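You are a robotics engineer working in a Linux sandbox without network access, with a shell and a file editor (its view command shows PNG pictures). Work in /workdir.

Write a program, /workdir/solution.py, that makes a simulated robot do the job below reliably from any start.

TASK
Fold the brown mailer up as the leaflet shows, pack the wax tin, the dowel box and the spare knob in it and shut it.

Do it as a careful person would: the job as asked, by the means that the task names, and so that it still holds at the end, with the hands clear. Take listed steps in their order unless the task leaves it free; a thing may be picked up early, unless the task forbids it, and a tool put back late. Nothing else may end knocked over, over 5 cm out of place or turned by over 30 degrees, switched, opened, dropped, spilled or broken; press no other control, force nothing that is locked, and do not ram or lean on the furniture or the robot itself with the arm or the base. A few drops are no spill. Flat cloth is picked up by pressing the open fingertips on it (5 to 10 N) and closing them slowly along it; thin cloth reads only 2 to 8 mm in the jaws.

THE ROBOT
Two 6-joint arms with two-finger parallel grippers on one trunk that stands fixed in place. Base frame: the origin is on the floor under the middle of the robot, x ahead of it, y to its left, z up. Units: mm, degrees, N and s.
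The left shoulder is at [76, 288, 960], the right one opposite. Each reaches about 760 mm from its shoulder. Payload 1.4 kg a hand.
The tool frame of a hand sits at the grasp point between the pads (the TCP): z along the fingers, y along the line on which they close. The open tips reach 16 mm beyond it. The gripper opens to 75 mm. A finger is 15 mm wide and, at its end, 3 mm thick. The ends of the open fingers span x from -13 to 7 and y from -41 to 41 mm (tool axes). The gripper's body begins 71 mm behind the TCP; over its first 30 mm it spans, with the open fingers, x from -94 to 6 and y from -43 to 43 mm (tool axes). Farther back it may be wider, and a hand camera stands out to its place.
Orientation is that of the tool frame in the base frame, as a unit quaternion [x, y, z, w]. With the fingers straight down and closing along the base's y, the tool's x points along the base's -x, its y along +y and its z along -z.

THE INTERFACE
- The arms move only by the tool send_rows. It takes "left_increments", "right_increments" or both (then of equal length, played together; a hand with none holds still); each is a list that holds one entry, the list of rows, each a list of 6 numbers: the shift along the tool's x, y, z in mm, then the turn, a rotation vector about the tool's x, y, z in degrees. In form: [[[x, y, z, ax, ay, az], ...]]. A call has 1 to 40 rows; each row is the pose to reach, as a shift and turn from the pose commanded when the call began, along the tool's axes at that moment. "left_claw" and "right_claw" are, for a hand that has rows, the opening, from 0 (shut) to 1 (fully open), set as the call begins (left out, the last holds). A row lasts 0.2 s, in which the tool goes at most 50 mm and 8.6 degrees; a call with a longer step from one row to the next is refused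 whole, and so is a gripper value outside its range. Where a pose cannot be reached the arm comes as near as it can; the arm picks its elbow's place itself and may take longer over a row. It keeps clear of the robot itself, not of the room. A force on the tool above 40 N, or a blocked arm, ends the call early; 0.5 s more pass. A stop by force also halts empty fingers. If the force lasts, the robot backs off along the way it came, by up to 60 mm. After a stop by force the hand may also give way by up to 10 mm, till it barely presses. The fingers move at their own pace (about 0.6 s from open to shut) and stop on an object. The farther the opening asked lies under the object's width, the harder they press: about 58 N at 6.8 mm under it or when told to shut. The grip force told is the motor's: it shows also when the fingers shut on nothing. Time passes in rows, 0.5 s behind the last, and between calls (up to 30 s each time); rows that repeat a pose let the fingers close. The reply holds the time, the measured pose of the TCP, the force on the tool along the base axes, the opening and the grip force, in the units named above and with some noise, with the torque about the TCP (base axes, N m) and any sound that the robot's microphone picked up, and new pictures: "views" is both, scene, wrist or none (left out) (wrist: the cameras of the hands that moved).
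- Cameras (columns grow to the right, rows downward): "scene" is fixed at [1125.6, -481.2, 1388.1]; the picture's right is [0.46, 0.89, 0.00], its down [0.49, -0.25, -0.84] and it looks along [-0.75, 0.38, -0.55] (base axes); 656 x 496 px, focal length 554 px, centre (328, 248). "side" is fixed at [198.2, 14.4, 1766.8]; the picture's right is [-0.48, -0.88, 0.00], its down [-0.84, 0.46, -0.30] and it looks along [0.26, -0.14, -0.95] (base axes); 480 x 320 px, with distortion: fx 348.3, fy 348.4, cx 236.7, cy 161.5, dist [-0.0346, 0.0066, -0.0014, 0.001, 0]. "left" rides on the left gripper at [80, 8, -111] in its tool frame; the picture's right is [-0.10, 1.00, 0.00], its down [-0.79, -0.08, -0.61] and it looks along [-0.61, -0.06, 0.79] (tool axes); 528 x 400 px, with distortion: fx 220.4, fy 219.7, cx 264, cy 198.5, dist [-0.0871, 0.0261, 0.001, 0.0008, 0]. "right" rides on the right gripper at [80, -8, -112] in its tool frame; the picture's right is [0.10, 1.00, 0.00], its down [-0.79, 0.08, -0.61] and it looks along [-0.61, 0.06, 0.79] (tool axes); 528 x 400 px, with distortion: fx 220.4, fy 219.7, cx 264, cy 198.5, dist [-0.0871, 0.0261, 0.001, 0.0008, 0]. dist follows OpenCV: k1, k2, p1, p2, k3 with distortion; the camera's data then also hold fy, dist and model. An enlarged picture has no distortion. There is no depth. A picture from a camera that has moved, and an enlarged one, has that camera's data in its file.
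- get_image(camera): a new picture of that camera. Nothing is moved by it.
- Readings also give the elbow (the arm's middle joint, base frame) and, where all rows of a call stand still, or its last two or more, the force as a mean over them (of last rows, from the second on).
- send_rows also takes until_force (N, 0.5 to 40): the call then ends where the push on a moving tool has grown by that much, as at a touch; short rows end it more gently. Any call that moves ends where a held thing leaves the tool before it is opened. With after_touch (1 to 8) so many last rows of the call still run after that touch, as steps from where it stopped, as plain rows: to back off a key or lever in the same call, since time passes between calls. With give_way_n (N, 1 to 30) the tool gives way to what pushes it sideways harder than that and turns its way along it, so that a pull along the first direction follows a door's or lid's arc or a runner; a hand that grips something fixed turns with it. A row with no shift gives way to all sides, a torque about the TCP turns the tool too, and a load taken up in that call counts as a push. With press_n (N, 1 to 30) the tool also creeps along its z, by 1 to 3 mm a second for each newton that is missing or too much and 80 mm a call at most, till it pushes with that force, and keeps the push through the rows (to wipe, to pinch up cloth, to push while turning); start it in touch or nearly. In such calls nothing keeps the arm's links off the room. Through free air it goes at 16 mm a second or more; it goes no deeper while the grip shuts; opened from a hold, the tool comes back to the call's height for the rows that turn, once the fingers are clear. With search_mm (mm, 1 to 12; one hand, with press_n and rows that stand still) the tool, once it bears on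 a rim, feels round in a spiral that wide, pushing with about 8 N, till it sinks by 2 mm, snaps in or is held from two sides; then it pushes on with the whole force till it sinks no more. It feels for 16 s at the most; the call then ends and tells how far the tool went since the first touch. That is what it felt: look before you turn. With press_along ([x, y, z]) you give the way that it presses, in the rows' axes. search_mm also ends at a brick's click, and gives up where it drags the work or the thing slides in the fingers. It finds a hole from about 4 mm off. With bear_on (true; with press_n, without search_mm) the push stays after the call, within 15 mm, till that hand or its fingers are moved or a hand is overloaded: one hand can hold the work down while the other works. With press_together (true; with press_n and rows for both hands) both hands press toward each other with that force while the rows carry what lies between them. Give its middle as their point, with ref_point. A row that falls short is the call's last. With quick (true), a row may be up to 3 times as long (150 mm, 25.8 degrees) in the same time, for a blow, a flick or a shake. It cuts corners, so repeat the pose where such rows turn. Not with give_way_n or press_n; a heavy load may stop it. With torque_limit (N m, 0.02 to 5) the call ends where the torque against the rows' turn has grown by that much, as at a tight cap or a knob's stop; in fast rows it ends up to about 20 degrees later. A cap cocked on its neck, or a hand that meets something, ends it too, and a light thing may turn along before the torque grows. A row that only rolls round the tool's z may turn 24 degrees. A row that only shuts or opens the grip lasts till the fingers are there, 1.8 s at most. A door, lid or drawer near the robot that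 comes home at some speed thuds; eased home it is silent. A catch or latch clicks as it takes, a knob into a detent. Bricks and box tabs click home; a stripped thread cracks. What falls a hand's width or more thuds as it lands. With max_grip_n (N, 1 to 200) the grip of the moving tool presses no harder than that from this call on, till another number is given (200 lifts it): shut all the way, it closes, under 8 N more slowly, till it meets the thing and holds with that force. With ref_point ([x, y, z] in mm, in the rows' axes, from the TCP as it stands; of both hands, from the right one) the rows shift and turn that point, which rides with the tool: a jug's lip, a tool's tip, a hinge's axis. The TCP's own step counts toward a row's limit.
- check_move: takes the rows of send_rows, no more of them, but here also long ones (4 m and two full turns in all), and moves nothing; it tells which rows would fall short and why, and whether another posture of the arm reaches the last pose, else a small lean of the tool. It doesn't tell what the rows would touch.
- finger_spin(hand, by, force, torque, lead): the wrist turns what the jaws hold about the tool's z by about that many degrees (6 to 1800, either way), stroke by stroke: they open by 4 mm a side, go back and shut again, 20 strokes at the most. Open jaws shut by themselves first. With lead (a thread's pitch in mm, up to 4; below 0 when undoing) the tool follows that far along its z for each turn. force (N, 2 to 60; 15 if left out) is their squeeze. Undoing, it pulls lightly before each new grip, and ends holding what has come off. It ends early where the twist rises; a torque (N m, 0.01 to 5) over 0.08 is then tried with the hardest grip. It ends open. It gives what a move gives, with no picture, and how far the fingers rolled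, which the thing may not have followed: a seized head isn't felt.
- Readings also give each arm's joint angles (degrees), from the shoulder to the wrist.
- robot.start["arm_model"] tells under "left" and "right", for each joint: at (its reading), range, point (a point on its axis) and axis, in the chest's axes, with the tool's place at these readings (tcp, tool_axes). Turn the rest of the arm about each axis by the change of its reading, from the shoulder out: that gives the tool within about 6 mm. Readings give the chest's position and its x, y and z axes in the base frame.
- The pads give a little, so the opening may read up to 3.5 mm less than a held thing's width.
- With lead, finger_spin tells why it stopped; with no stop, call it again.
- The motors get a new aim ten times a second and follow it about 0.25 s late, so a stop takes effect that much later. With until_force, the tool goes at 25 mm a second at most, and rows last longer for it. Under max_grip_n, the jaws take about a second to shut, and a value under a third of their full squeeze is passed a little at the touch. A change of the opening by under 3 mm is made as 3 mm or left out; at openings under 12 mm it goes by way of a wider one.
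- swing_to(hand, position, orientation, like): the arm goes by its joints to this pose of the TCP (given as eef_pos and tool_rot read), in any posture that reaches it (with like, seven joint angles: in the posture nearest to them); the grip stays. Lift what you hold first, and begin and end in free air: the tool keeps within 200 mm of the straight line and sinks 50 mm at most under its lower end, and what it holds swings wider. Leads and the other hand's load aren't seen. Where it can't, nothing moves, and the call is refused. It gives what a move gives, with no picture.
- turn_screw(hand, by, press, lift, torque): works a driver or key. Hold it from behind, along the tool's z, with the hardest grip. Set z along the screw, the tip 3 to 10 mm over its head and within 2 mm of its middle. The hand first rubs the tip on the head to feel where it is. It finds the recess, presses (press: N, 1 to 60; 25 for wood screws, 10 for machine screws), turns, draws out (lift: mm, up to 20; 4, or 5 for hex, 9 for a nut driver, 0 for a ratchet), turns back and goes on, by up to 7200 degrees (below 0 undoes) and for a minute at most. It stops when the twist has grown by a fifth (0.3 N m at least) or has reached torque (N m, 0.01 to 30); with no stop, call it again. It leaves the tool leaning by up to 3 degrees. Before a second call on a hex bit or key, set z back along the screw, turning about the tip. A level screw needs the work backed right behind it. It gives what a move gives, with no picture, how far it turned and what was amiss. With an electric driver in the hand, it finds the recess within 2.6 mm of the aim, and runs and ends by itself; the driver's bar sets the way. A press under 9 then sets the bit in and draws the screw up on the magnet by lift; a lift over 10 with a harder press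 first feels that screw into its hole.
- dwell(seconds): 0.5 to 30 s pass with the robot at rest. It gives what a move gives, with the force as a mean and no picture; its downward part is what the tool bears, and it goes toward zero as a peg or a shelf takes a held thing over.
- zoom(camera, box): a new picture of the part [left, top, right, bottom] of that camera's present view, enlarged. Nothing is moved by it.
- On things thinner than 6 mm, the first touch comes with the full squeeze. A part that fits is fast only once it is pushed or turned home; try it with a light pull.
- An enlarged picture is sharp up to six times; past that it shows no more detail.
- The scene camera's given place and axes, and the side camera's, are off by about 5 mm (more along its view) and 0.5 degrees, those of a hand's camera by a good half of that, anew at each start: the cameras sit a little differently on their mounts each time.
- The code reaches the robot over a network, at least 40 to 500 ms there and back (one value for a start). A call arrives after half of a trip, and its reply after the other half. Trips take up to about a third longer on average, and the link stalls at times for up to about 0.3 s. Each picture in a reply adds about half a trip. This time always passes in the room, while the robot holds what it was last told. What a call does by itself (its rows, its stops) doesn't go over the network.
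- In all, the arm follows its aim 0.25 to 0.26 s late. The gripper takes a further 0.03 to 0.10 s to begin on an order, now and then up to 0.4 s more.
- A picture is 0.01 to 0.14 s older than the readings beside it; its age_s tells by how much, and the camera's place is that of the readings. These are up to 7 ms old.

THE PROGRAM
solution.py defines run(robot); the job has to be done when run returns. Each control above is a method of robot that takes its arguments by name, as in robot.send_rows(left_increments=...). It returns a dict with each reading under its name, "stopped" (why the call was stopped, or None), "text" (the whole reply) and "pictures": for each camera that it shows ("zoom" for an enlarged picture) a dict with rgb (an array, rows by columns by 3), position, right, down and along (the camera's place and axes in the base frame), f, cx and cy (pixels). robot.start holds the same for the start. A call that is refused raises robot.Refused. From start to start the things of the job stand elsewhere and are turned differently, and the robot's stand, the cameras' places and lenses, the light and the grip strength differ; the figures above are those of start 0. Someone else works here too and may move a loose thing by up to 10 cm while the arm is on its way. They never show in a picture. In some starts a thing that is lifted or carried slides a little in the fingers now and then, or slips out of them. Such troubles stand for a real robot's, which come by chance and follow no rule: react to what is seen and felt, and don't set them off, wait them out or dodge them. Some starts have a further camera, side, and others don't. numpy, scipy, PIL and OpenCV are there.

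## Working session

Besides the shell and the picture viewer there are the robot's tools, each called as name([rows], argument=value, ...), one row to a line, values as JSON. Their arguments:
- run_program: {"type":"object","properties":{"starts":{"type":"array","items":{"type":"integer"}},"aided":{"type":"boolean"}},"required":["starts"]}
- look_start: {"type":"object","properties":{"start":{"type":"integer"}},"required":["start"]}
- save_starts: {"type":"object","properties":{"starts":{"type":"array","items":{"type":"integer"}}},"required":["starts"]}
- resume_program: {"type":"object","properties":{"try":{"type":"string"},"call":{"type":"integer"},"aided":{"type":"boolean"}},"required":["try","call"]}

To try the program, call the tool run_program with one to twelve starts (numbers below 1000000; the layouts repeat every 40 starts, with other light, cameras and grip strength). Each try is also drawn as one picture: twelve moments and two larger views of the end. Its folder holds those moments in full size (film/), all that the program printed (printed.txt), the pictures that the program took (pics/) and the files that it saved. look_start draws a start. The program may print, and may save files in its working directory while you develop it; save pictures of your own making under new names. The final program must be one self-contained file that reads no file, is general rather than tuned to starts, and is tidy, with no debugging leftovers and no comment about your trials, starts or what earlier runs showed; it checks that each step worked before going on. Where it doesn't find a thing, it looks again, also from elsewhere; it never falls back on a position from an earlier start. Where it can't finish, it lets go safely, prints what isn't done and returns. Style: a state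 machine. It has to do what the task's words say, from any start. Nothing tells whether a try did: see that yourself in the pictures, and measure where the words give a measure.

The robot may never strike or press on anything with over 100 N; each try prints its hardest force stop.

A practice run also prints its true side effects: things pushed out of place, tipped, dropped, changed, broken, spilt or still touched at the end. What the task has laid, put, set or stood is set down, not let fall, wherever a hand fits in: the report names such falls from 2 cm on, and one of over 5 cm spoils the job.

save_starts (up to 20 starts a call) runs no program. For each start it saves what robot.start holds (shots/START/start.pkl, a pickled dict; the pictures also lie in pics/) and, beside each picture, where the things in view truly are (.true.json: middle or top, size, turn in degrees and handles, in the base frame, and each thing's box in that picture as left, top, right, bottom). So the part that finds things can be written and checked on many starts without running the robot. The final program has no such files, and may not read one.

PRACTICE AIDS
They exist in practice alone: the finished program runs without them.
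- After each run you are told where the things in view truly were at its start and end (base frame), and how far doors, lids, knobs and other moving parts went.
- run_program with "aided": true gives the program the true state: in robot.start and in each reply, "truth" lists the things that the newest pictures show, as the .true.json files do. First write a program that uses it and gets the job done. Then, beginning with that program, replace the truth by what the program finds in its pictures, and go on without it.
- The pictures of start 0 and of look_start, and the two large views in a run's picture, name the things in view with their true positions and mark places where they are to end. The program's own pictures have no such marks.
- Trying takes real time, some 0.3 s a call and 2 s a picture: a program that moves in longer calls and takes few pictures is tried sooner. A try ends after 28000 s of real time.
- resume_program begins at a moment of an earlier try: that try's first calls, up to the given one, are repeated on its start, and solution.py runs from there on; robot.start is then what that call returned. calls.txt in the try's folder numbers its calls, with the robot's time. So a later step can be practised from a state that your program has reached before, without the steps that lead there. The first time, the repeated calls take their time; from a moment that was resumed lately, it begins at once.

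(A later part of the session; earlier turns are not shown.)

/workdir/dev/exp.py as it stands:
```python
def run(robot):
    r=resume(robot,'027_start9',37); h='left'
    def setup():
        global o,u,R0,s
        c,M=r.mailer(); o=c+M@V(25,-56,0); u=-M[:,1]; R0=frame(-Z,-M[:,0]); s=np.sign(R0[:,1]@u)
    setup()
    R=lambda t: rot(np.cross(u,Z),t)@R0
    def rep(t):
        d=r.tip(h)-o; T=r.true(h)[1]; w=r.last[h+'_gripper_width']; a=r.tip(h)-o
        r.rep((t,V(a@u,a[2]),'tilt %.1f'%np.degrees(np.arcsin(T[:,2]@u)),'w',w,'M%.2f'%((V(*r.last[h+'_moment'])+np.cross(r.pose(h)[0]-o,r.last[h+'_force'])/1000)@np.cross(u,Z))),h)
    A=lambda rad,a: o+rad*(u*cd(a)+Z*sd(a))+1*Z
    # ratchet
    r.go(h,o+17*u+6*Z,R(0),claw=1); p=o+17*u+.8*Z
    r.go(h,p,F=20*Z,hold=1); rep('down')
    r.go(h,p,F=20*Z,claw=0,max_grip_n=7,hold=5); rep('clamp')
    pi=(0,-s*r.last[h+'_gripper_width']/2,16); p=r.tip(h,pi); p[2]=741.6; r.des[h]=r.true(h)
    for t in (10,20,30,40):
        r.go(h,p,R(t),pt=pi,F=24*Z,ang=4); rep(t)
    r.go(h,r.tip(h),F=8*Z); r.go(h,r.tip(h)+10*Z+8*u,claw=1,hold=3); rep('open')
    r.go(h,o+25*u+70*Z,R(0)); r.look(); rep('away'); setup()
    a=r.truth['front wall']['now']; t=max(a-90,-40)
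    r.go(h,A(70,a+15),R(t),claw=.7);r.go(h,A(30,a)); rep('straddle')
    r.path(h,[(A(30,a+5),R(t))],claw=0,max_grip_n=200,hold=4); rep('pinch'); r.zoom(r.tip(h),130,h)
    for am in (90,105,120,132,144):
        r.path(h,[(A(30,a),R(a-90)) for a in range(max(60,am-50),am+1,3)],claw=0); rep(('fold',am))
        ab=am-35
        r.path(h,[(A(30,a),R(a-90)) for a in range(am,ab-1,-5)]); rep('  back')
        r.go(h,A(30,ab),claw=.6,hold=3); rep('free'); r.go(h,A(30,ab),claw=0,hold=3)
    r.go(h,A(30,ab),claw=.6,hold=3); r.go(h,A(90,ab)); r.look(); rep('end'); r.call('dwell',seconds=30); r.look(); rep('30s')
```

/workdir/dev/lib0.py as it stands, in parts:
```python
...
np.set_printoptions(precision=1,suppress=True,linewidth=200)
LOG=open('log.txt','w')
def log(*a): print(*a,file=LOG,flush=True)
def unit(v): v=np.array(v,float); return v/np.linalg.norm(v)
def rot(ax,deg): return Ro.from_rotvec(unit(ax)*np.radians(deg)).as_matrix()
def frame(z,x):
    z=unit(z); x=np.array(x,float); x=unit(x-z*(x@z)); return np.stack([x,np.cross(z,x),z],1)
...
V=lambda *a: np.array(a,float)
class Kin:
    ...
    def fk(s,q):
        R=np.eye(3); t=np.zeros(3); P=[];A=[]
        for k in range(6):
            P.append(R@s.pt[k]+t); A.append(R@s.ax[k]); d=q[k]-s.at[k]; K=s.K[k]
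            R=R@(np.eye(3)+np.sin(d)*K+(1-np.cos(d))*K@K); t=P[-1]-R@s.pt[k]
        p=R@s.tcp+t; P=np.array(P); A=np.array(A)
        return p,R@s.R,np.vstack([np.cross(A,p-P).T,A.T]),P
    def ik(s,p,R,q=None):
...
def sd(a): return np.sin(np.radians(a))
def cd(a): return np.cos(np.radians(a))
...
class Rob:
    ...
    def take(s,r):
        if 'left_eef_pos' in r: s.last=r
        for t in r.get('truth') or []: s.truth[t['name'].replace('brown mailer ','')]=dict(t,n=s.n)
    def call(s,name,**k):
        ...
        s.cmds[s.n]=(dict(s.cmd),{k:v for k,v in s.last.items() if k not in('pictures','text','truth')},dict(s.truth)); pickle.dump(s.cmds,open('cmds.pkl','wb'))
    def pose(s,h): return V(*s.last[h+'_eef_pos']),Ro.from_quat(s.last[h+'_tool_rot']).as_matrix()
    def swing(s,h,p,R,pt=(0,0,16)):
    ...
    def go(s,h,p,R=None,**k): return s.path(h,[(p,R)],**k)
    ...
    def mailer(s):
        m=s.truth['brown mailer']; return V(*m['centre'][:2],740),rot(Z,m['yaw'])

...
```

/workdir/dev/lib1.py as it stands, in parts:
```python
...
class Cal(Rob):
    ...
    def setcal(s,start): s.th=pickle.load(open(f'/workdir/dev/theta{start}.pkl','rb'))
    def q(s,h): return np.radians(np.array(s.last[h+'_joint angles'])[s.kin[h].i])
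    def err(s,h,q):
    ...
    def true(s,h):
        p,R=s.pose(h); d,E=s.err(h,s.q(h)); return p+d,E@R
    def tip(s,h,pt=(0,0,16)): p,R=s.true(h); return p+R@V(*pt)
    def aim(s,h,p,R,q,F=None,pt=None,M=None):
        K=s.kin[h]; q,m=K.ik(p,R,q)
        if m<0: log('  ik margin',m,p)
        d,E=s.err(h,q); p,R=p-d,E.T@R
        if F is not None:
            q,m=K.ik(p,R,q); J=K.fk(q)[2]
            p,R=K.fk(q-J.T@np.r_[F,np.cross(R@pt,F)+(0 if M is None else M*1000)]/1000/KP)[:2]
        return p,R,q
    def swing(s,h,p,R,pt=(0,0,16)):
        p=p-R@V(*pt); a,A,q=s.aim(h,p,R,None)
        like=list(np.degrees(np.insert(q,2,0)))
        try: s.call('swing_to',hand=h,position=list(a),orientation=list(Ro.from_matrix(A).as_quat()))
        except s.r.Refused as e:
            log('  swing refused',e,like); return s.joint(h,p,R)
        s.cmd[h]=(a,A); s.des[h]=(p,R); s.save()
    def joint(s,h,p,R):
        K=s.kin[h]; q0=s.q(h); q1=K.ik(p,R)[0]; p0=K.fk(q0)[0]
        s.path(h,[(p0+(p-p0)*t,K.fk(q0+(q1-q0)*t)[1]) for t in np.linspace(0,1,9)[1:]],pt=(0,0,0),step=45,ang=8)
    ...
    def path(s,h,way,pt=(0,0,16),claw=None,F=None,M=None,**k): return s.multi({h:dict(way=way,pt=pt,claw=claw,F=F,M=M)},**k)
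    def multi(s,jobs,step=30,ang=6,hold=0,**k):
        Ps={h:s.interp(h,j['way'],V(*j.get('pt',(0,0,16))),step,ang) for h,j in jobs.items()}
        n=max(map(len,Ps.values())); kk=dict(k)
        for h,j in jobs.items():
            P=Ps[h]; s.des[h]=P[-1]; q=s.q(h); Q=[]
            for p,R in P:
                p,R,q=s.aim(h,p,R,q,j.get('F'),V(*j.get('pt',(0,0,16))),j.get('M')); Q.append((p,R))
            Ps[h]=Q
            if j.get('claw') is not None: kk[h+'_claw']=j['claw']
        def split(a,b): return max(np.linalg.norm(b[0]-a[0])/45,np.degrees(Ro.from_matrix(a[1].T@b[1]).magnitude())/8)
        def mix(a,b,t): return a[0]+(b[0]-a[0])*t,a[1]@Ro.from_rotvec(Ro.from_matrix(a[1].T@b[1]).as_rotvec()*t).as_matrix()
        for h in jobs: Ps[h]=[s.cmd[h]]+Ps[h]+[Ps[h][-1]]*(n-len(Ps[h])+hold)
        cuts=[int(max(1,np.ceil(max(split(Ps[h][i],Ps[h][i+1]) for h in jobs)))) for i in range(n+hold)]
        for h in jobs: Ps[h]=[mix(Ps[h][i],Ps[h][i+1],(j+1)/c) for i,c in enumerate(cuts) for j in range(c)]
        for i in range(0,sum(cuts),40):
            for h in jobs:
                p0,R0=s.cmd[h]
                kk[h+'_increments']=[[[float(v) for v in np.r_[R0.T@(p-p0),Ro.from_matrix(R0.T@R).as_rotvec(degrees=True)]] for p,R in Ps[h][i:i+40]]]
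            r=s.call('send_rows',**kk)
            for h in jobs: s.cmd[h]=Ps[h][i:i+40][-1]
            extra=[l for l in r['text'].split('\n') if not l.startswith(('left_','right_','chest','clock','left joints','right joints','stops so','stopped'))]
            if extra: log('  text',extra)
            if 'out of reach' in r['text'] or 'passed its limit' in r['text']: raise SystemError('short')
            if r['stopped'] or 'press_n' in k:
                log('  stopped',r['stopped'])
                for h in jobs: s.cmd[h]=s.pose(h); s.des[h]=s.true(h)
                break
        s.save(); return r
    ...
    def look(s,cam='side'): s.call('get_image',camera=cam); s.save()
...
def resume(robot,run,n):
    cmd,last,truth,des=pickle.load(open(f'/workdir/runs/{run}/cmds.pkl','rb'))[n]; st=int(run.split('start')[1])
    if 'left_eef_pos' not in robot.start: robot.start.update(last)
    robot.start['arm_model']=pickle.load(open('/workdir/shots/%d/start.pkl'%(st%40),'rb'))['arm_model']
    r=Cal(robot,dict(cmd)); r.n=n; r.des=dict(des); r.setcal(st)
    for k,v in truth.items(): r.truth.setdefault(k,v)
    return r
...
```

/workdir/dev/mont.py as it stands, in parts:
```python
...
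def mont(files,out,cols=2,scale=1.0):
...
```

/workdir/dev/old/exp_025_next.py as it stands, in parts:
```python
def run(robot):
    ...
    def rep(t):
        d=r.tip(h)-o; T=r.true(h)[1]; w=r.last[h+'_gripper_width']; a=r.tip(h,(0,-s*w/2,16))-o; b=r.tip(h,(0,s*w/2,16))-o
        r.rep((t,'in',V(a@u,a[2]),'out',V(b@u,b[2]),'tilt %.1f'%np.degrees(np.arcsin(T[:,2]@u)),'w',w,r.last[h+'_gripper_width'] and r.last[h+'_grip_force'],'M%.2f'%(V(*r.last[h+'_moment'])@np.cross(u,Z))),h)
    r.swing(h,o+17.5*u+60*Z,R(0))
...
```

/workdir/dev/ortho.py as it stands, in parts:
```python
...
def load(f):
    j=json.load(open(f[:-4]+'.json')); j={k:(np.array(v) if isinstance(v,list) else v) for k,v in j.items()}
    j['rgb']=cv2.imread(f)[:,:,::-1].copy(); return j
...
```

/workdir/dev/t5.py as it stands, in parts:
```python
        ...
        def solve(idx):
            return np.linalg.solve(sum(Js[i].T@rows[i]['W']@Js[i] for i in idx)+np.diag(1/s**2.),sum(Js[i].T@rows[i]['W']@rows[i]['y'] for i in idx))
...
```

```bash
cd /workdir; cat > dev/mock.py <<'EOF'
"""Local physics mock-up (dev only) with the robot's API."""
import numpy as np, mujoco, pickle, cv2
from scipy.spatial.transform import Rotation as Ro
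from scipy.spatial import ConvexHull
_src=open('/workdir/dev/lib0.py').read().replace("LOG=open('log.txt','w')",''); _g={}; exec(_src,_g); Kin,V,rot,unit=_g['Kin'],_g['V'],_g['rot'],_g['unit']
def arc(cx,cy,r,a0,a1,n=4): return [(cx+r*np.cos(a),cy+r*np.sin(a)) for a in np.radians(np.linspace(a0,a1,n))]
def rect(x0,x1,y0,y1): return [(x0,y0),(x1,y0),(x1,y1),(x0,y1)]
def sym(p): return p+[(-x,y) for x,y in p[::-1]]
PAN={'base':(None,None,None,rect(-95.7,95.7,-56,56),0),
 'front wall':('base',(0,-56),(-1,0),rect(-93.4,93.4,-109.3,-56),187),
 'back wall':('base',(0,56),(1,0),rect(-93.4,93.4,56,110.1),187),
 'lid':('back wall',(0,110.1),(1,0),rect(-87.4,87.4,110.1,219.6),175),
 'tuck flap':('lid',(0,219.6),(1,0),sym([(83.3,219.6)]+arc(61.3,247.2,22,0,90)),167)}
for n,s in (('right',1),('left',-1)):
    f=lambda P: [(s*x,y) for x,y in P]; ax=(0,-s)
    ear=[(93.4,57.7),(143,57.7),(145.5,60.5),(145.5,92),(120,106),(93.4,108.5)]
    PAN[n+' front ear']=('front wall',(s*93.4,-83),ax,f([(x,-y) for x,y in ear]),51)
    PAN[n+' back ear']=('back wall',(s*93.4,83),ax,f(ear),51)
    PAN[n+' lid wing']=('lid',(s*87.4,165),ax,f([(87.4,216),(133.4,200),(133.4,165),(130,152),(122,139),(112,125.5),(100,115.5),(87.4,111)]),104)
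    PAN[n+' outer wall']=('base',(s*95.7,0),ax,f(rect(95.7,149.8,-56,56)),112)
    PAN[n+' wall top']=(n+' outer wall',(s*149.8,0),ax,f(rect(149.8,154.6,-54,54)),110)
    PAN[n+' inner wall']=(n+' wall top',(s*154.6,0),ax,f([(154.6,-53.5),(207.7,-51),(207.7,51),(154.6,53.5)]),107)
def fmt(a,k=1e-3): return ' '.join('%.6g'%(v*k) for v in np.ravel(a))
class Refused(Exception): pass
class Mock:
    Refused=Refused
    def __init__(s,pose=(350,0,-90),edge=200,bend={},items={},lo=-30,hi=178,stiff=1.,mu=.55):
        st=pickle.load(open('/workdir/shots/9/start.pkl','rb')); s.am=st['arm_model']
        s.kin={h:Kin(s.am[h],V(0,0,960)) for h in ('left','right')}
        meshes=[]; s.shape={}
        def mesh(name,pts,rgb,extra=''):
            meshes.append(f'<mesh name="{name}" vertex="{fmt(pts)}"/>'); s.shape[name]=(np.array(pts,float),rgb)
            return f'<geom name="{name}" type="mesh" mesh="{name}" {extra}/>'
        def box(x0,x1,y0,y1,z0,z1): return [(x,y,z) for x in (x0,x1) for y in (y0,y1) for z in (z0,z1)]
        def cyl(a,b,r):
            a,b=np.array(a,float),np.array(b,float); d=unit(b-a); u=unit(np.cross(d,[.3,.5,.8])); v=np.cross(d,u)
            return [c+r*(u*np.cos(t)+v*np.sin(t)) for c in (a,b) for t in np.arange(10)*np.pi/5]
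        def panel(n):
            par,o,ax,poly,L=PAN[n]; id=n.replace(' ','_'); area=ConvexHull(poly).volume
            g=mesh(id,[(x,y,z) for x,y in poly for z in (-.8,.8)],(90,140,190),f'mass="{area*4.5e-7+1e-4}" friction="{mu}" contype="1" conaffinity="15" solref="0.004 1"')
            j='<freejoint name="box"/>' if par is None else f'<joint name="{id}" pos="{fmt((*o,0))}" axis="{ax[0]} {ax[1]} 0" range="{lo} {hi}" stiffness="{stiff*L*1e-3}" damping="{L*1.5e-5}" armature="2e-5" solreflimit="0.004 1"/>'
            pos=f'pos="{fmt((pose[0],pose[1],740.8))}" euler="0 0 {pose[2]}"' if par is None else ''
            return f'<body name="{id}" {pos}>{j}{g}'+''.join(panel(c) for c in PAN if PAN[c][0]==n)+'</body>'
        arms='';act='';eq=''
        for h,ct,ca in (('left',2,13),('right',4,11)):
            K=s.kin[h]; T=lambda P: np.array(P,float)@K.R.T+K.tcp; c=f'contype="{ct}" conaffinity="{ca}" mass="0" friction="0.8" solref="0.004 1"'; col=(70,70,70) if h=='left' else (100,80,70)
            P=K.pt; W=T([(-44,0,-166)])[0]; x=''
            geo=['',mesh(h+'1',cyl(P[1],P[2],36),(200,200,200),c),mesh(h+'2',cyl(P[2],P[3],34),(200,200,200),c),
                 mesh(h+'3',cyl(P[3]-34*K.ax[3],P[3]+34*K.ax[3],34),col,c)+mesh(h+'3b',cyl(P[4],P[4]-K.ax[5]*0+ (P[3]-P[4])*.5,32),col,c),
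                 mesh(h+'4',cyl(W+K.ax[4]*60,W-K.ax[4]*30,30),col,c),
                 mesh(h+'body',T(box(-94,6,-43,43,-101,-71)),col,c)+mesh(h+'rail',T(box(-80,-10,-43,43,-71,-62)),col,c)+mesh(h+'cyl',T(cyl((-44,0,-101),(-44,0,-170),29)),col,c)
                 +mesh(h+'stalk',T(box(-20,80,-6,6,-128,-116)),col,c)+mesh(h+'cam',T(box(74,104,-20,20,-136,-104)),col,c)]
            for sg,fn in ((1,'a'),(-1,'b')):
                def sec(z,x0,t): return [(x,sg*y,z) for x in (x0,6) for y in (0,t)]
                cf=c.replace('solref="0.004 1"','solref="0.006 1"')
                geo[5]+=f'<body gravcomp="1"><inertial pos="{fmt(K.tcp)}" mass="0.05" diaginertia="1e-4 1e-4 1e-4"/><joint name="{h}{fn}" type="slide" axis="{fmt(sg*K.R[:,1],1)}" range="0 0.0375" damping="20" armature="0.1"/>'\
                  +mesh(h+fn+'0',T(sec(16,-6,2.5)+sec(-15,-33,7)),col,cf)+mesh(h+fn+'1',T(sec(-15,-33,7)+sec(-42,-62,17)+sec(-60,-62,22)),col,cf)+'</body>'
            for k in range(6):
                m=(.5,1.2,1,.4,.3,.6)[k]; cm=(P[0],(P[1]+P[2])/2,(P[2]+P[3])/2,P[3],P[4],T([(-44,0,-100)])[0])[k]
                x+=f'<body gravcomp="1"><inertial pos="{fmt(cm)}" mass="{m}" diaginertia="0.002 0.002 0.002"/><joint name="{h}{k}" pos="{fmt(P[k])}" axis="{fmt(K.ax[k],1)}" armature="{.05 if k<3 else .003}" damping="{(30,30,25,.7,.7,.5)[k]}" frictionloss="{.4 if k<3 else .02}"/>'+geo[k]
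                act+=f'<position name="{h}{k}" joint="{h}{k}" kp="{_g["KP"][k]}"/>'
            arms+=x+'</body>'*6
            act+=f'<position name="{h}g" joint="{h}a" kp="34000" forcelimited="true" forcerange="-116 116"/>'; eq+=f'<joint joint1="{h}a" joint2="{h}b" solref="0.003 1"/>'
        it=''
        for n,(x,y,yaw) in items.items():
            pts={'wax tin':cyl((0,0,-10),(0,0,10),26),'dowel box':box(-30,30,-19,19,-10,10),'spare knob':cyl((0,0,-11),(0,0,11),17)}[n]
            it+=f'<body name="{n}" pos="{fmt((x,y,751.5))}" euler="0 0 {yaw}"><freejoint/>'+mesh(n,pts,(80,200,80),'mass="0.03" friction="0.5" contype="1" conaffinity="15"')+'</body>'
        beam=mesh('beam',box(-60,120,-480,480,830,885),(40,40,40),'contype="8" conaffinity="0"')
        xml=f'''<mujoco><option timestep="0.001" integrator="implicitfast" cone="elliptic" impratio="10"><flag multiccd="enable"/></option><default><geom solimp="0.95 0.99 0.001"/></default><asset>{"".join(meshes)}</asset><worldbody>
        <geom name="table" type="box" pos="{fmt((edge+500,0,715))}" size="0.5 0.8 0.025" friction="{mu}" contype="8" conaffinity="0" solref="0.004 1"/>{beam}{panel("base")}{arms}{it}</worldbody><actuator>{act}</actuator><equality>{eq}</equality></mujoco>'''
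        m=s.m=mujoco.MjModel.from_xml_string(xml); d=s.d=mujoco.MjData(m); s.edge=edge; s.items=list(items)
        s.hn=[n for n in PAN if n!='base']; s.hq=np.array([m.joint(n.replace(' ','_')).qposadr[0] for n in s.hn]); s.peak=np.zeros(len(s.hn))
        for n,a in bend.items(): i=s.hn.index(n); d.qpos[s.hq[i]]=np.radians(a); s.peak[i]=a/.58+10.3
        s.jq={h:np.array([m.joint(h+str(k)).qposadr[0] for k in range(6)]) for h in s.kin}; s.ac={h:np.array([m.actuator(h+str(k)).id for k in range(6)]) for h in s.kin}
        s.cmd={};s.aim={};s.claw={};s.gw={}
        for h,y in (('left',480),('right',-480)):
            p,R=V(230,y,996),np.diag([-1.,1,-1]); q=s.kin[h].ik(p,R)[0]; s.cmd[h]=(p,R); s.aim[h]=q
            d.qpos[s.jq[h]]=d.ctrl[s.ac[h]]=q-s.kin[h].at; s.claw[h]=s.gw[h]=.0375
            for f in 'ab': d.qpos[m.joint(h+f).qposadr[0]]=.0375
        s.warn=set(); s.film=[]; s.run(.3); s.start=s.read(); s.start['arm_model']=s.am; s.every=None
    def q(s,h): return s.d.qpos[s.jq[h]]+s.kin[h].at
    def wrench(s,h):
        J=s.kin[h].fk(s.q(h))[2].copy(); J[:3]/=1000
        return -np.linalg.solve(J.T,_g['KP']*(s.d.ctrl[s.ac[h]]+s.kin[h].at-s.q(h)))
    def run(s,T,to={}):
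        m,d=s.m,s.d; n=int(round(T/.005)); a0={h:s.aim[h].copy() for h in to}
        for i in range(n):
            for h in to: d.ctrl[s.ac[h]]=a0[h]+(to[h]-a0[h])*(i+1)/n-s.kin[h].at
            for h in s.kin:
                s.gw[h]+=np.clip(s.claw[h]-s.gw[h],-.0003,.0003); d.ctrl[m.actuator(h+'g').id]=s.gw[h]
            s.peak=np.maximum(s.peak,np.degrees(d.qpos[s.hq])); m.qpos_spring[s.hq]=np.radians(np.maximum(0,.58*s.peak-6))
            mujoco.mj_step(m,d,5)
        s.aim.update(to)
        for c in d.contact[:d.ncon]:
            a,b=sorted((m.geom(c.geom1).name,m.geom(c.geom2).name))
            rob=[x for x in (a,b) if x.startswith(('left','right')) and '_' not in x]
            if rob and not(len(rob)==1 and rob[0][-2:] in('a0','b0')): s.warn.add(a+'|'+b)
        if getattr(s,'every',None) and d.time-s.tl>=s.every: s.snap('%.1f'%d.time); s.tl=d.time
    def read(s,stopped=None,text=''):
        d=s.d; r=dict(stopped=stopped,text=text,clock=d.time,pictures={})
        for h,K in s.kin.items():
            q=s.q(h); p,R=K.fk(q)[:2]; w=s.wrench(h)
            r.update({h+'_eef_pos':list(p),h+'_tool_rot':list(Ro.from_matrix(R).as_quat()),h+'_force':list(w[:3]),h+'_moment':list(w[3:]),h+'_joint angles':list(np.degrees(np.insert(q,2,0))),
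              h+'_gripper_width':round(2000*d.qpos[s.m.joint(h+'a').qposadr[0]],1),h+'_grip_force':round(-d.actuator_force[s.m.actuator(h+'g').id]/2,1)})
        b=d.body('base'); R=b.xmat.reshape(3,3)
        r['truth']=[dict(name='brown mailer',centre=list(b.xpos*1000),yaw=np.degrees(np.arctan2(R[1,0],R[0,0])),tilt=np.degrees(np.arccos(min(1,R[2,2]))),R=R.copy())]+[dict(name='brown mailer '+n,now=np.degrees(d.qpos[i])) for n,i in zip(s.hn,s.hq)]
        for n in s.items: b=d.body(n); r['truth'].append(dict(name=n,centre=list(b.xpos*1000),yaw=np.degrees(np.arctan2(b.xmat[3],b.xmat[0]))))
        if s.warn: r['text']+='\ntouch '+' '.join(sorted(s.warn)); s.warn=set()
        return r
    def send_rows(s,**k):
        hs=[h for h in s.kin if h+'_increments' in k]; c0=dict(s.cmd); text=''
        for h in hs:
            if k.get(h+'_claw') is not None: s.claw[h]=k[h+'_claw']*.0375
            if 'max_grip_n' in k: s.m.actuator_forcerange[s.m.actuator(h+'g').id]=(-2*min(58,k['max_grip_n']),116)
        for i in range(len(k[hs[0]+'_increments'][0])):
            to={}
            for h in hs:
                row=np.array(k[h+'_increments'][0][i]); p,R=c0[h]; P=(p+R@row[:3],R@Ro.from_rotvec(row[3:],degrees=True).as_matrix())
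                if np.linalg.norm(P[0]-s.cmd[h][0])>50.01 or np.degrees(Ro.from_matrix(P[1].T@s.cmd[h][1]).magnitude())>8.61: raise Refused('row steps too far')
                q,mg=s.kin[h].ik(*P,s.aim[h])
                if mg<0: return s.read(None,f'{h} hand out of reach {np.degrees(q).round()} {mg:.0f}')
                to[h]=q; s.cmd[h]=P
            s.run(.2,to)
            for h in hs:
                if np.linalg.norm(s.wrench(h)[:3])>40:
                    for g in hs: s.cmd[g]=s.kin[g].fk(s.q(g))[:2]
                    s.run(.5,{g:s.q(g) for g in hs}); return s.read('force')
        s.run(.4); return s.read()
    def swing_to(s,hand,position,orientation,like=None):
        P=(np.array(position),Ro.from_quat(orientation).as_matrix()); q,mg=s.kin[hand].ik(*P)
        if mg<0: raise Refused(f'no way {np.degrees(q).round()}')
        q0=s.aim[hand].copy()
        for i in range(6): s.run(.2,{hand:q0+(q-q0)*(i+1)/6})
        s.cmd[hand]=P; s.run(.4); return s.read()
    def dwell(s,seconds): s.run(min(seconds,1)); return s.read()
    def get_image(s,camera): return s.read()
    def state(s): return pickle.dumps((s.d.qpos.copy(),s.d.ctrl.copy(),s.peak,s.cmd,s.aim,s.claw,s.gw,s.m.actuator_forcerange.copy()))
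    def restore(s,b):
        s.d.qpos[:],s.d.ctrl[:],s.peak,s.cmd,s.aim,s.claw,s.gw,s.m.actuator_forcerange[:]=pickle.loads(b); s.d.qvel[:]=0; s.run(.05); s.start=dict(s.read(),arm_model=s.am)
    def snap(s,tag=''):
        d=s.d; s.film.append((tag,{n:(d.body(s.m.geom(n).bodyid[0]).xpos*1000,d.body(s.m.geom(n).bodyid[0]).xmat.reshape(3,3).copy()) for n in s.shape}))
    def draw(s,fr,az,el,W=420,H=330,scale=.95):
        tag,poses=fr; c,B=poses['base']; yaw=np.degrees(np.arctan2(B[1,0],B[0,0])); Rz=rot([0,0,1],yaw+az)
        right=Rz@V(1,0,0); fw=Rz@rot([1,0,0],-el)@V(0,1,0); up=np.cross(right,fw); c=V(c[0],c[1],815)
        img=np.full((H,W,3),235,np.uint8); zb=np.full((H,W),1e9,np.float32); L=unit(-fw+up*.6+right*.3)
        if not hasattr(s,'hull'): s.hull={n:ConvexHull(p) for n,(p,_) in s.shape.items()}
        for n,(pts,col) in s.shape.items():
            if n=='beam' or n[-1] in '12' and n[-2] not in 'ab': continue
            p,R=poses[n]; P=pts@R.T+p-c; uv=np.c_[W/2+P@right*scale,H/2-P@up*scale]; z=P@fw; hu=s.hull[n]
            for t,e in zip(hu.simplices,hu.equations):
                N=R@e[:3]
                if N@fw>-1e-3: continue
                x0,y0=np.maximum(np.floor(uv[t].min(0)),0).astype(int); x1,y1=np.minimum(np.ceil(uv[t].max(0))+1,(W,H)).astype(int)
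                if x1<=x0 or y1<=y0: continue
                mk=np.zeros((y1-y0,x1-x0),np.uint8); cv2.fillConvexPoly(mk,np.round((uv[t]-(x0,y0))*16).astype(np.int32),1,shift=4)
                gx,gy=np.meshgrid(np.arange(x0,x1),np.arange(y0,y1))
                zz=np.clip(z[t[0]]-((gx-uv[t[0],0])*(N@right)-(gy-uv[t[0],1])*(N@up))/scale/(N@fw),z[t].min(),z[t].max())
                ok=(mk>0)&(zz<zb[y0:y1,x0:x1]); zb[y0:y1,x0:x1][ok]=zz[ok]
                k=(.55+.6*max(0,N@L))*(1 if n not in [x.replace(' ','_') for x in PAN] else 1-.1*(list(s.shape).index(n)%3))
                img[y0:y1,x0:x1][ok]=np.clip(np.array(col)*k,0,255)
        g=np.minimum(zb,2000); edge=(np.abs(cv2.Laplacian(g,cv2.CV_32F))>6); img[edge]=img[edge]//2
        cv2.putText(img,str(tag),(3,12),0,.45,(0,0,200),1); return img
    def show(s,views=((0,30),),cols=4,out='/workdir/dev/v.png',frames=None,**k):
        from mont import mont
        mont([s.draw(f,*v,**k) for f in (frames or s.film) for v in views],out,cols)
def lib(robot):
    import sys
    g={}; exec(_src.replace('file=LOG,','')+open('/workdir/dev/lib1.py').read(),g)
    g['Cal'].save=lambda s:None; g['Cal'].zoom=lambda s,*a:None
    def begin(robot,start=None):
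        r=g['Cal'](robot); r.th={h:np.zeros(24) for h in r.kin}; return r
    g['begin']=begin; return g
EOF
cat > dev/m1.py <<'EOF'
import sys,time; sys.path.insert(0,'dev')
from mock import *
robot=Mock((330,100,-61),bend={'front wall':23}); globals().update(lib(robot))
r=begin(robot); h='left'; t0=time.time()
c,M=r.mailer(); o=c+M@V(25,-56,0); u=-M[:,1]; R0=frame(-Z,-M[:,0]); s=np.sign(R0[:,1]@u)
R=lambda t: rot(np.cross(u,Z),t)@R0
def rep(t): r.rep((t,r.last[h+'_gripper_width']),h); robot.snap(t)
r.swing(h,o+17*u+60*Z,R(0)); r.go(h,o+17*u+6*Z,R(0),claw=1); p=o+17*u+.8*Z
r.go(h,p,F=20*Z,hold=1); rep('down')
r.go(h,p,F=20*Z,claw=0,max_grip_n=7,hold=5); rep('clamp')
pi=(0,-s*r.last[h+'_gripper_width']/2,16); p=r.tip(h,pi); p[2]=741.6; r.des[h]=r.true(h)
for t in (10,20,30,40):
    r.go(h,p,R(t),pt=pi,F=24*Z,ang=4); rep(t)
print(time.time()-t0,robot.d.time); robot.show(((60,20),),3)
EOF
python3 dev/m1.py
```

```text
Traceback (most recent call last):
  File "/workdir/dev/m1.py", line 3, in <module>
    robot=Mock((330,100,-61),bend={'front wall':23}); globals().update(lib(robot))
  File "/workdir/dev/mock.py", line 71, in __init__
    m=s.m=mujoco.MjModel.from_xml_string(xml); d=s.d=mujoco.MjData(m); s.edge=edge; s.items=list(items)
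          ~~~~~~~~~~~~~~~~~~~~~~~~~~~~~~^^^^^
ValueError: Error: mesh 'base' not found in geom 2
Element name 'base', id 2, line 2
```

View /workdir/dev/v.png

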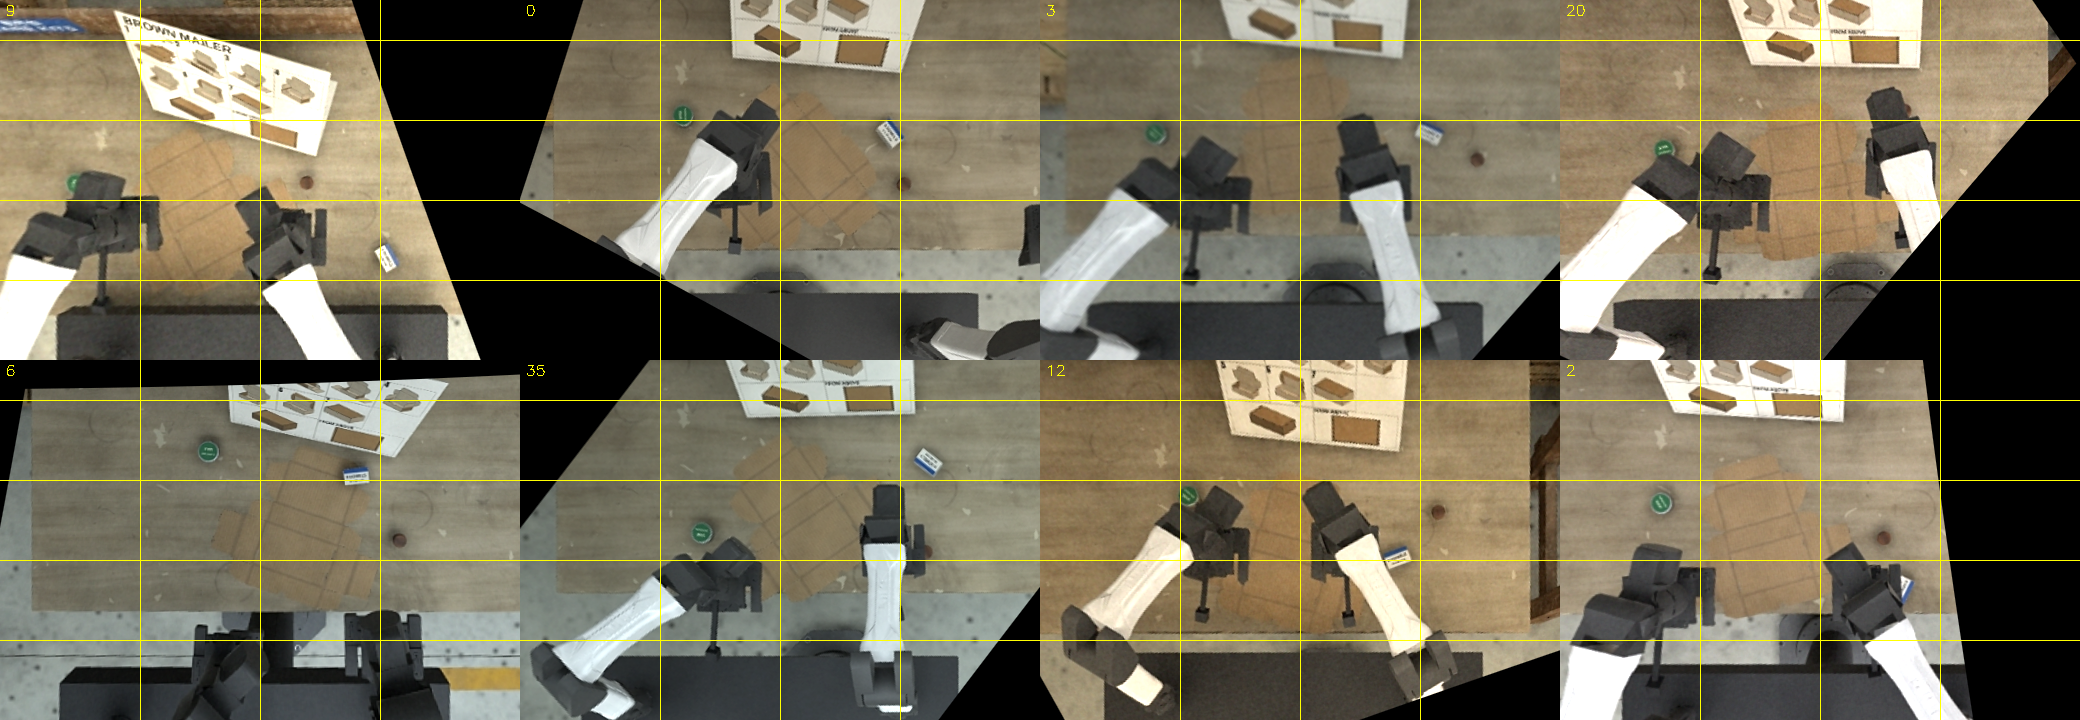

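```bash
cd /workdir; python3 - <<'EOF'
s=open('dev/mock.py').read()
s=s.replace("""        xml=f'''<mujoco>""","""        card=panel('base')
        xml=f'''<mujoco>""").replace('{beam}{panel("base")}','{beam}{card}')
open('dev/mock.py','w').write(s)
EOF
python3 dev/m1.py
```

```text
  text ['']
  text ['']
3 down 74.8 e [-3.2  7.9  9.1] F [-2.8 -2.  20.9] 330,100,740,-60 fw=23
  text ['']
4 clamp 67.1 e [-2.4  8.7  9.1] F [-1.9 -2.  20.5] 329,100,740,-60 fw=24
  text ['']
  stopped force
5 10 43.5 e [0. 0. 0.] F [ 6.7 -4.4  1.5] 336,103,740,-60 fw=38
  text ['']
  stopped force
6 20 41.9 e [0. 0. 0.] F [ 7.2 -3.4  1.3] 336,103,740,-60 fw=42
  text ['']
  stopped force
7 30 40.7 e [0. 0. 0.] F [ 7.5 -3.5  1. ] 336,103,740,-60 fw=46
  text ['']
  stopped force
8 40 39.4 e [0. 0. 0.] F [ 7.9 -3.6  0.7] 336,103,740,-60 fw=50
1.377870798110962 8.30000000000084
```

```bash
cd /workdir; python3 - <<'EOF'
s=open('dev/mock.py').read()
s=s.replace("return -np.linalg.solve(J.T,_g['KP']*(s.d.ctrl[s.ac[h]]+s.kin[h].at-s.q(h)))","return np.linalg.solve(J.T,s.d.qfrc_constraint[[s.m.joint(h+str(k)).dofadr[0] for k in range(6)]])")
open('dev/mock.py','w').write(s)
s=open('dev/lib1.py').read()
s=s.replace("if not l.startswith(('left_'","if l and not l.startswith(('left_'")
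open('dev/lib1.py','w').write(s)
EOF
python3 dev/m1.py
```

```text
3 down 74.8 e [-3.2  7.9  9.1] F [-2.8 -2.2 20.9] 330,100,740,-60 fw=23
4 clamp 67.1 e [-2.4  8.7  9.1] F [-1.9 -2.1 20.7] 329,100,740,-60 fw=24
5 10 61.9 e [-8.  14.9 11.5] F [-0.5  0.4 24.2] 329,100,740,-60 fw=41
6 20 55.5 e [-21.2  11.7  15.3] F [-1.4  1.  21.7] 329,100,740,-60 fw=57
7 30 42.9 e [-35.4   6.5  21. ] F [-5.3  0.5 15.9] 337,103,740,-60 fw=63
8 40 41.0 e [-46.2   4.   31.6] F [-7.5 -0.4 15. ] 337,103,740,-60 fw=77
1.5057013034820557 9.100000000000396
```

View /workdir/dev/v.png

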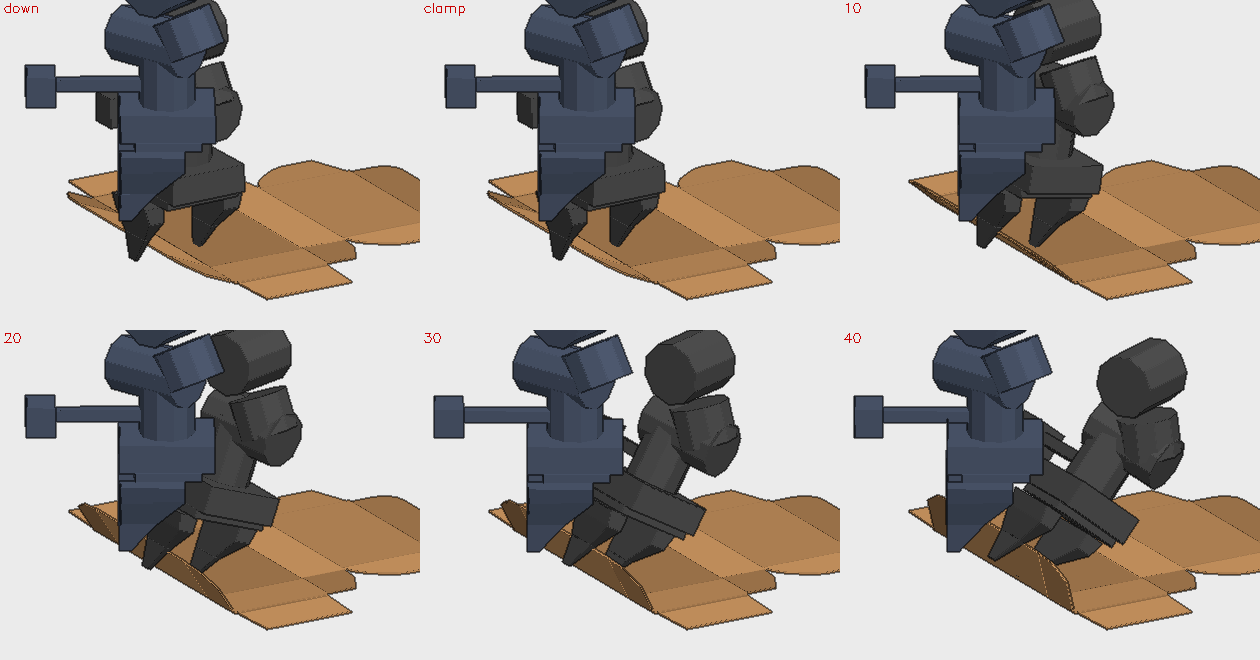

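```bash
cd /workdir
python3 - <<'EOF'
s=open('dev/mock.py').read()
s=s.replace("""            p,R=poses[n]; P=pts@R.T+p-c;""","""            hd=[h for h in ('left','right') if n.startswith(h) and '_' not in n]
            if hd and np.linalg.norm((poses[hd[0]+'body'][1]@s.shape[hd[0]+'body'][0].mean(0)+poses[hd[0]+'body'][0]-c)[:2])>370: continue
            p,R=poses[n]; P=pts@R.T+p-c;""").replace("""mesh(h+fn+'1',T(sec(-15,-33,7)+sec(-42,-62,17)+sec(-60,-62,22)),col,cf)""","""mesh(h+fn+'1',T(sec(-15,-33,7)+sec(-42,-62,17)+sec(-60,-62,22)),col,cf.replace('0.8','0.5'))""").replace('friction="0.8" solref','friction="0.7" solref').replace("cf.replace('0.8','0.5')","cf.replace('0.7','0.5')")
open('dev/mock.py','w').write(s)
EOF
cat >> dev/lib1.py <<'EOF'
class BoxFrame:
    def __init__(s,r): s.c,s.M=r.mailer()
    def P(s,x,y,z): return s.c+s.M@V(x,y,z)
    def D(s,x,y,z=0): return s.M@V(x,y,z)
    def H(s,lx,ly,cam):
        """hand leaning lx deg toward +x_m then ly deg toward +y_m; cam = azimuth of the camera side in the box frame"""
        return s.M@rot(X,-ly)@rot(Y,lx)@frame(-Z,V(cd(cam),sd(cam),0))
def snap(r,tag,*hs):
    for h in hs: r.rep((tag,h[0],'w',r.last[h+'_gripper_width']),h)
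    if hasattr(r.r,'snap'): r.r.snap(str(tag))
EOF
cat > dev/exp.py <<'EOF'
def probe(r):
    L,R='left','right'; b=BoxFrame(r)
    r.go(L,r.tip(L)+40*Z); r.go(L,b.P(-70,-20,90),b.H(-15,0,180),claw=0)
    r.swing(R,b.P(75,20,90),b.H(30,0,-30)); r.go(R,b.P(75,20,5),claw=0); r.go(R,b.P(75,20,1.6),F=22*Z); snap(r,'pin',R)
    b=BoxFrame(r); A=lambda a,rad=40,off=3.5: b.P(-45,-56-rad*cd(a)-off*sd(a),.8+rad*sd(a)-off*cd(a))
    def over(am):
        r.path(L,[(b.P(-45,-95,75),b.H(-15,-25,180)),(A(65),None)]+[(A(a),b.H(-15,min(20,a-100) if a>75 else -25,180)) for a in range(70,am,8)]+[(A(am),None)],hold=1); snap(r,('over',am),L)
        r.path(L,[(A(a),None) for a in range(am,80,-10)]+[(b.P(-45,-85,75),None)]); r.look(); snap(r,'rest',L)
    def back(am):
        r.path(L,[(b.P(-45,-30,75),b.H(-15,10,180))]+[(A(a,40,-3),None) for a in range(105,am,-8)]+[(A(am,40,-2),None)],hold=1); snap(r,('back',am),L)
        r.path(L,[(A(a,40,-4),None) for a in range(am,110,10)]+[(b.P(-45,-30,75),None)]); r.look(); snap(r,'rest',L)
    back(45); back(5); over(120); over(160); over(180); back(45)
def run(robot):
    probe(resume(robot,'028_start9',78))
EOF
cat > dev/m1.py <<'EOF'
import sys,time; sys.path.insert(0,'dev')
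from mock import *
robot=Mock((339,120,-62),bend={'front wall':77}); globals().update(lib(robot)); exec(open('dev/exp.py').read())
r=begin(robot)
try: probe(r)
finally: robot.show(((0,25),),4,frames=robot.film[:8])
EOF
python3 dev/m1.py
```

```text
  ik margin -0.285387500729607 [ 230.  480. 1036.]
  text ['left hand out of reach [-40.   3.  89.  88.  90. -40.] -0']Traceback (most recent call last):
  File "/workdir/dev/m1.py", line 5, in <module>
    try: probe(r)
         ~~~~~^^^
  File "<string>", line 3, in probe
  File "<string>", line 87, in go
  File "<string>", line 157, in path
  File "<string>", line 180, in multi
SystemError: short

During handling of the above exception, another exception occurred:

Traceback (most recent call last):
  File "/workdir/dev/m1.py", line 6, in <module>
    finally: robot.show(((0,25),),4,frames=robot.film[:8])
             ~~~~~~~~~~^^^^^^^^^^^^^^^^^^^^^^^^^^^^^^^^^^^
  File "/workdir/dev/mock.py", line 168, in show
    mont([s.draw(f,*v,**k) for f in (frames or s.film) for v in views],out,cols)
    ~~~~^^^^^^^^^^^^^^^^^^^^^^^^^^^^^^^^^^^^^^^^^^^^^^^^^^^^^^^^^^^^^^^^^^^^^^^^
  File "/workdir/dev/mont.py", line 5, in mont
    h=max(i.shape[0] for i in ims); w=max(i.shape[1] for i in ims)
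ValueError: max() iterable argument is empty
```

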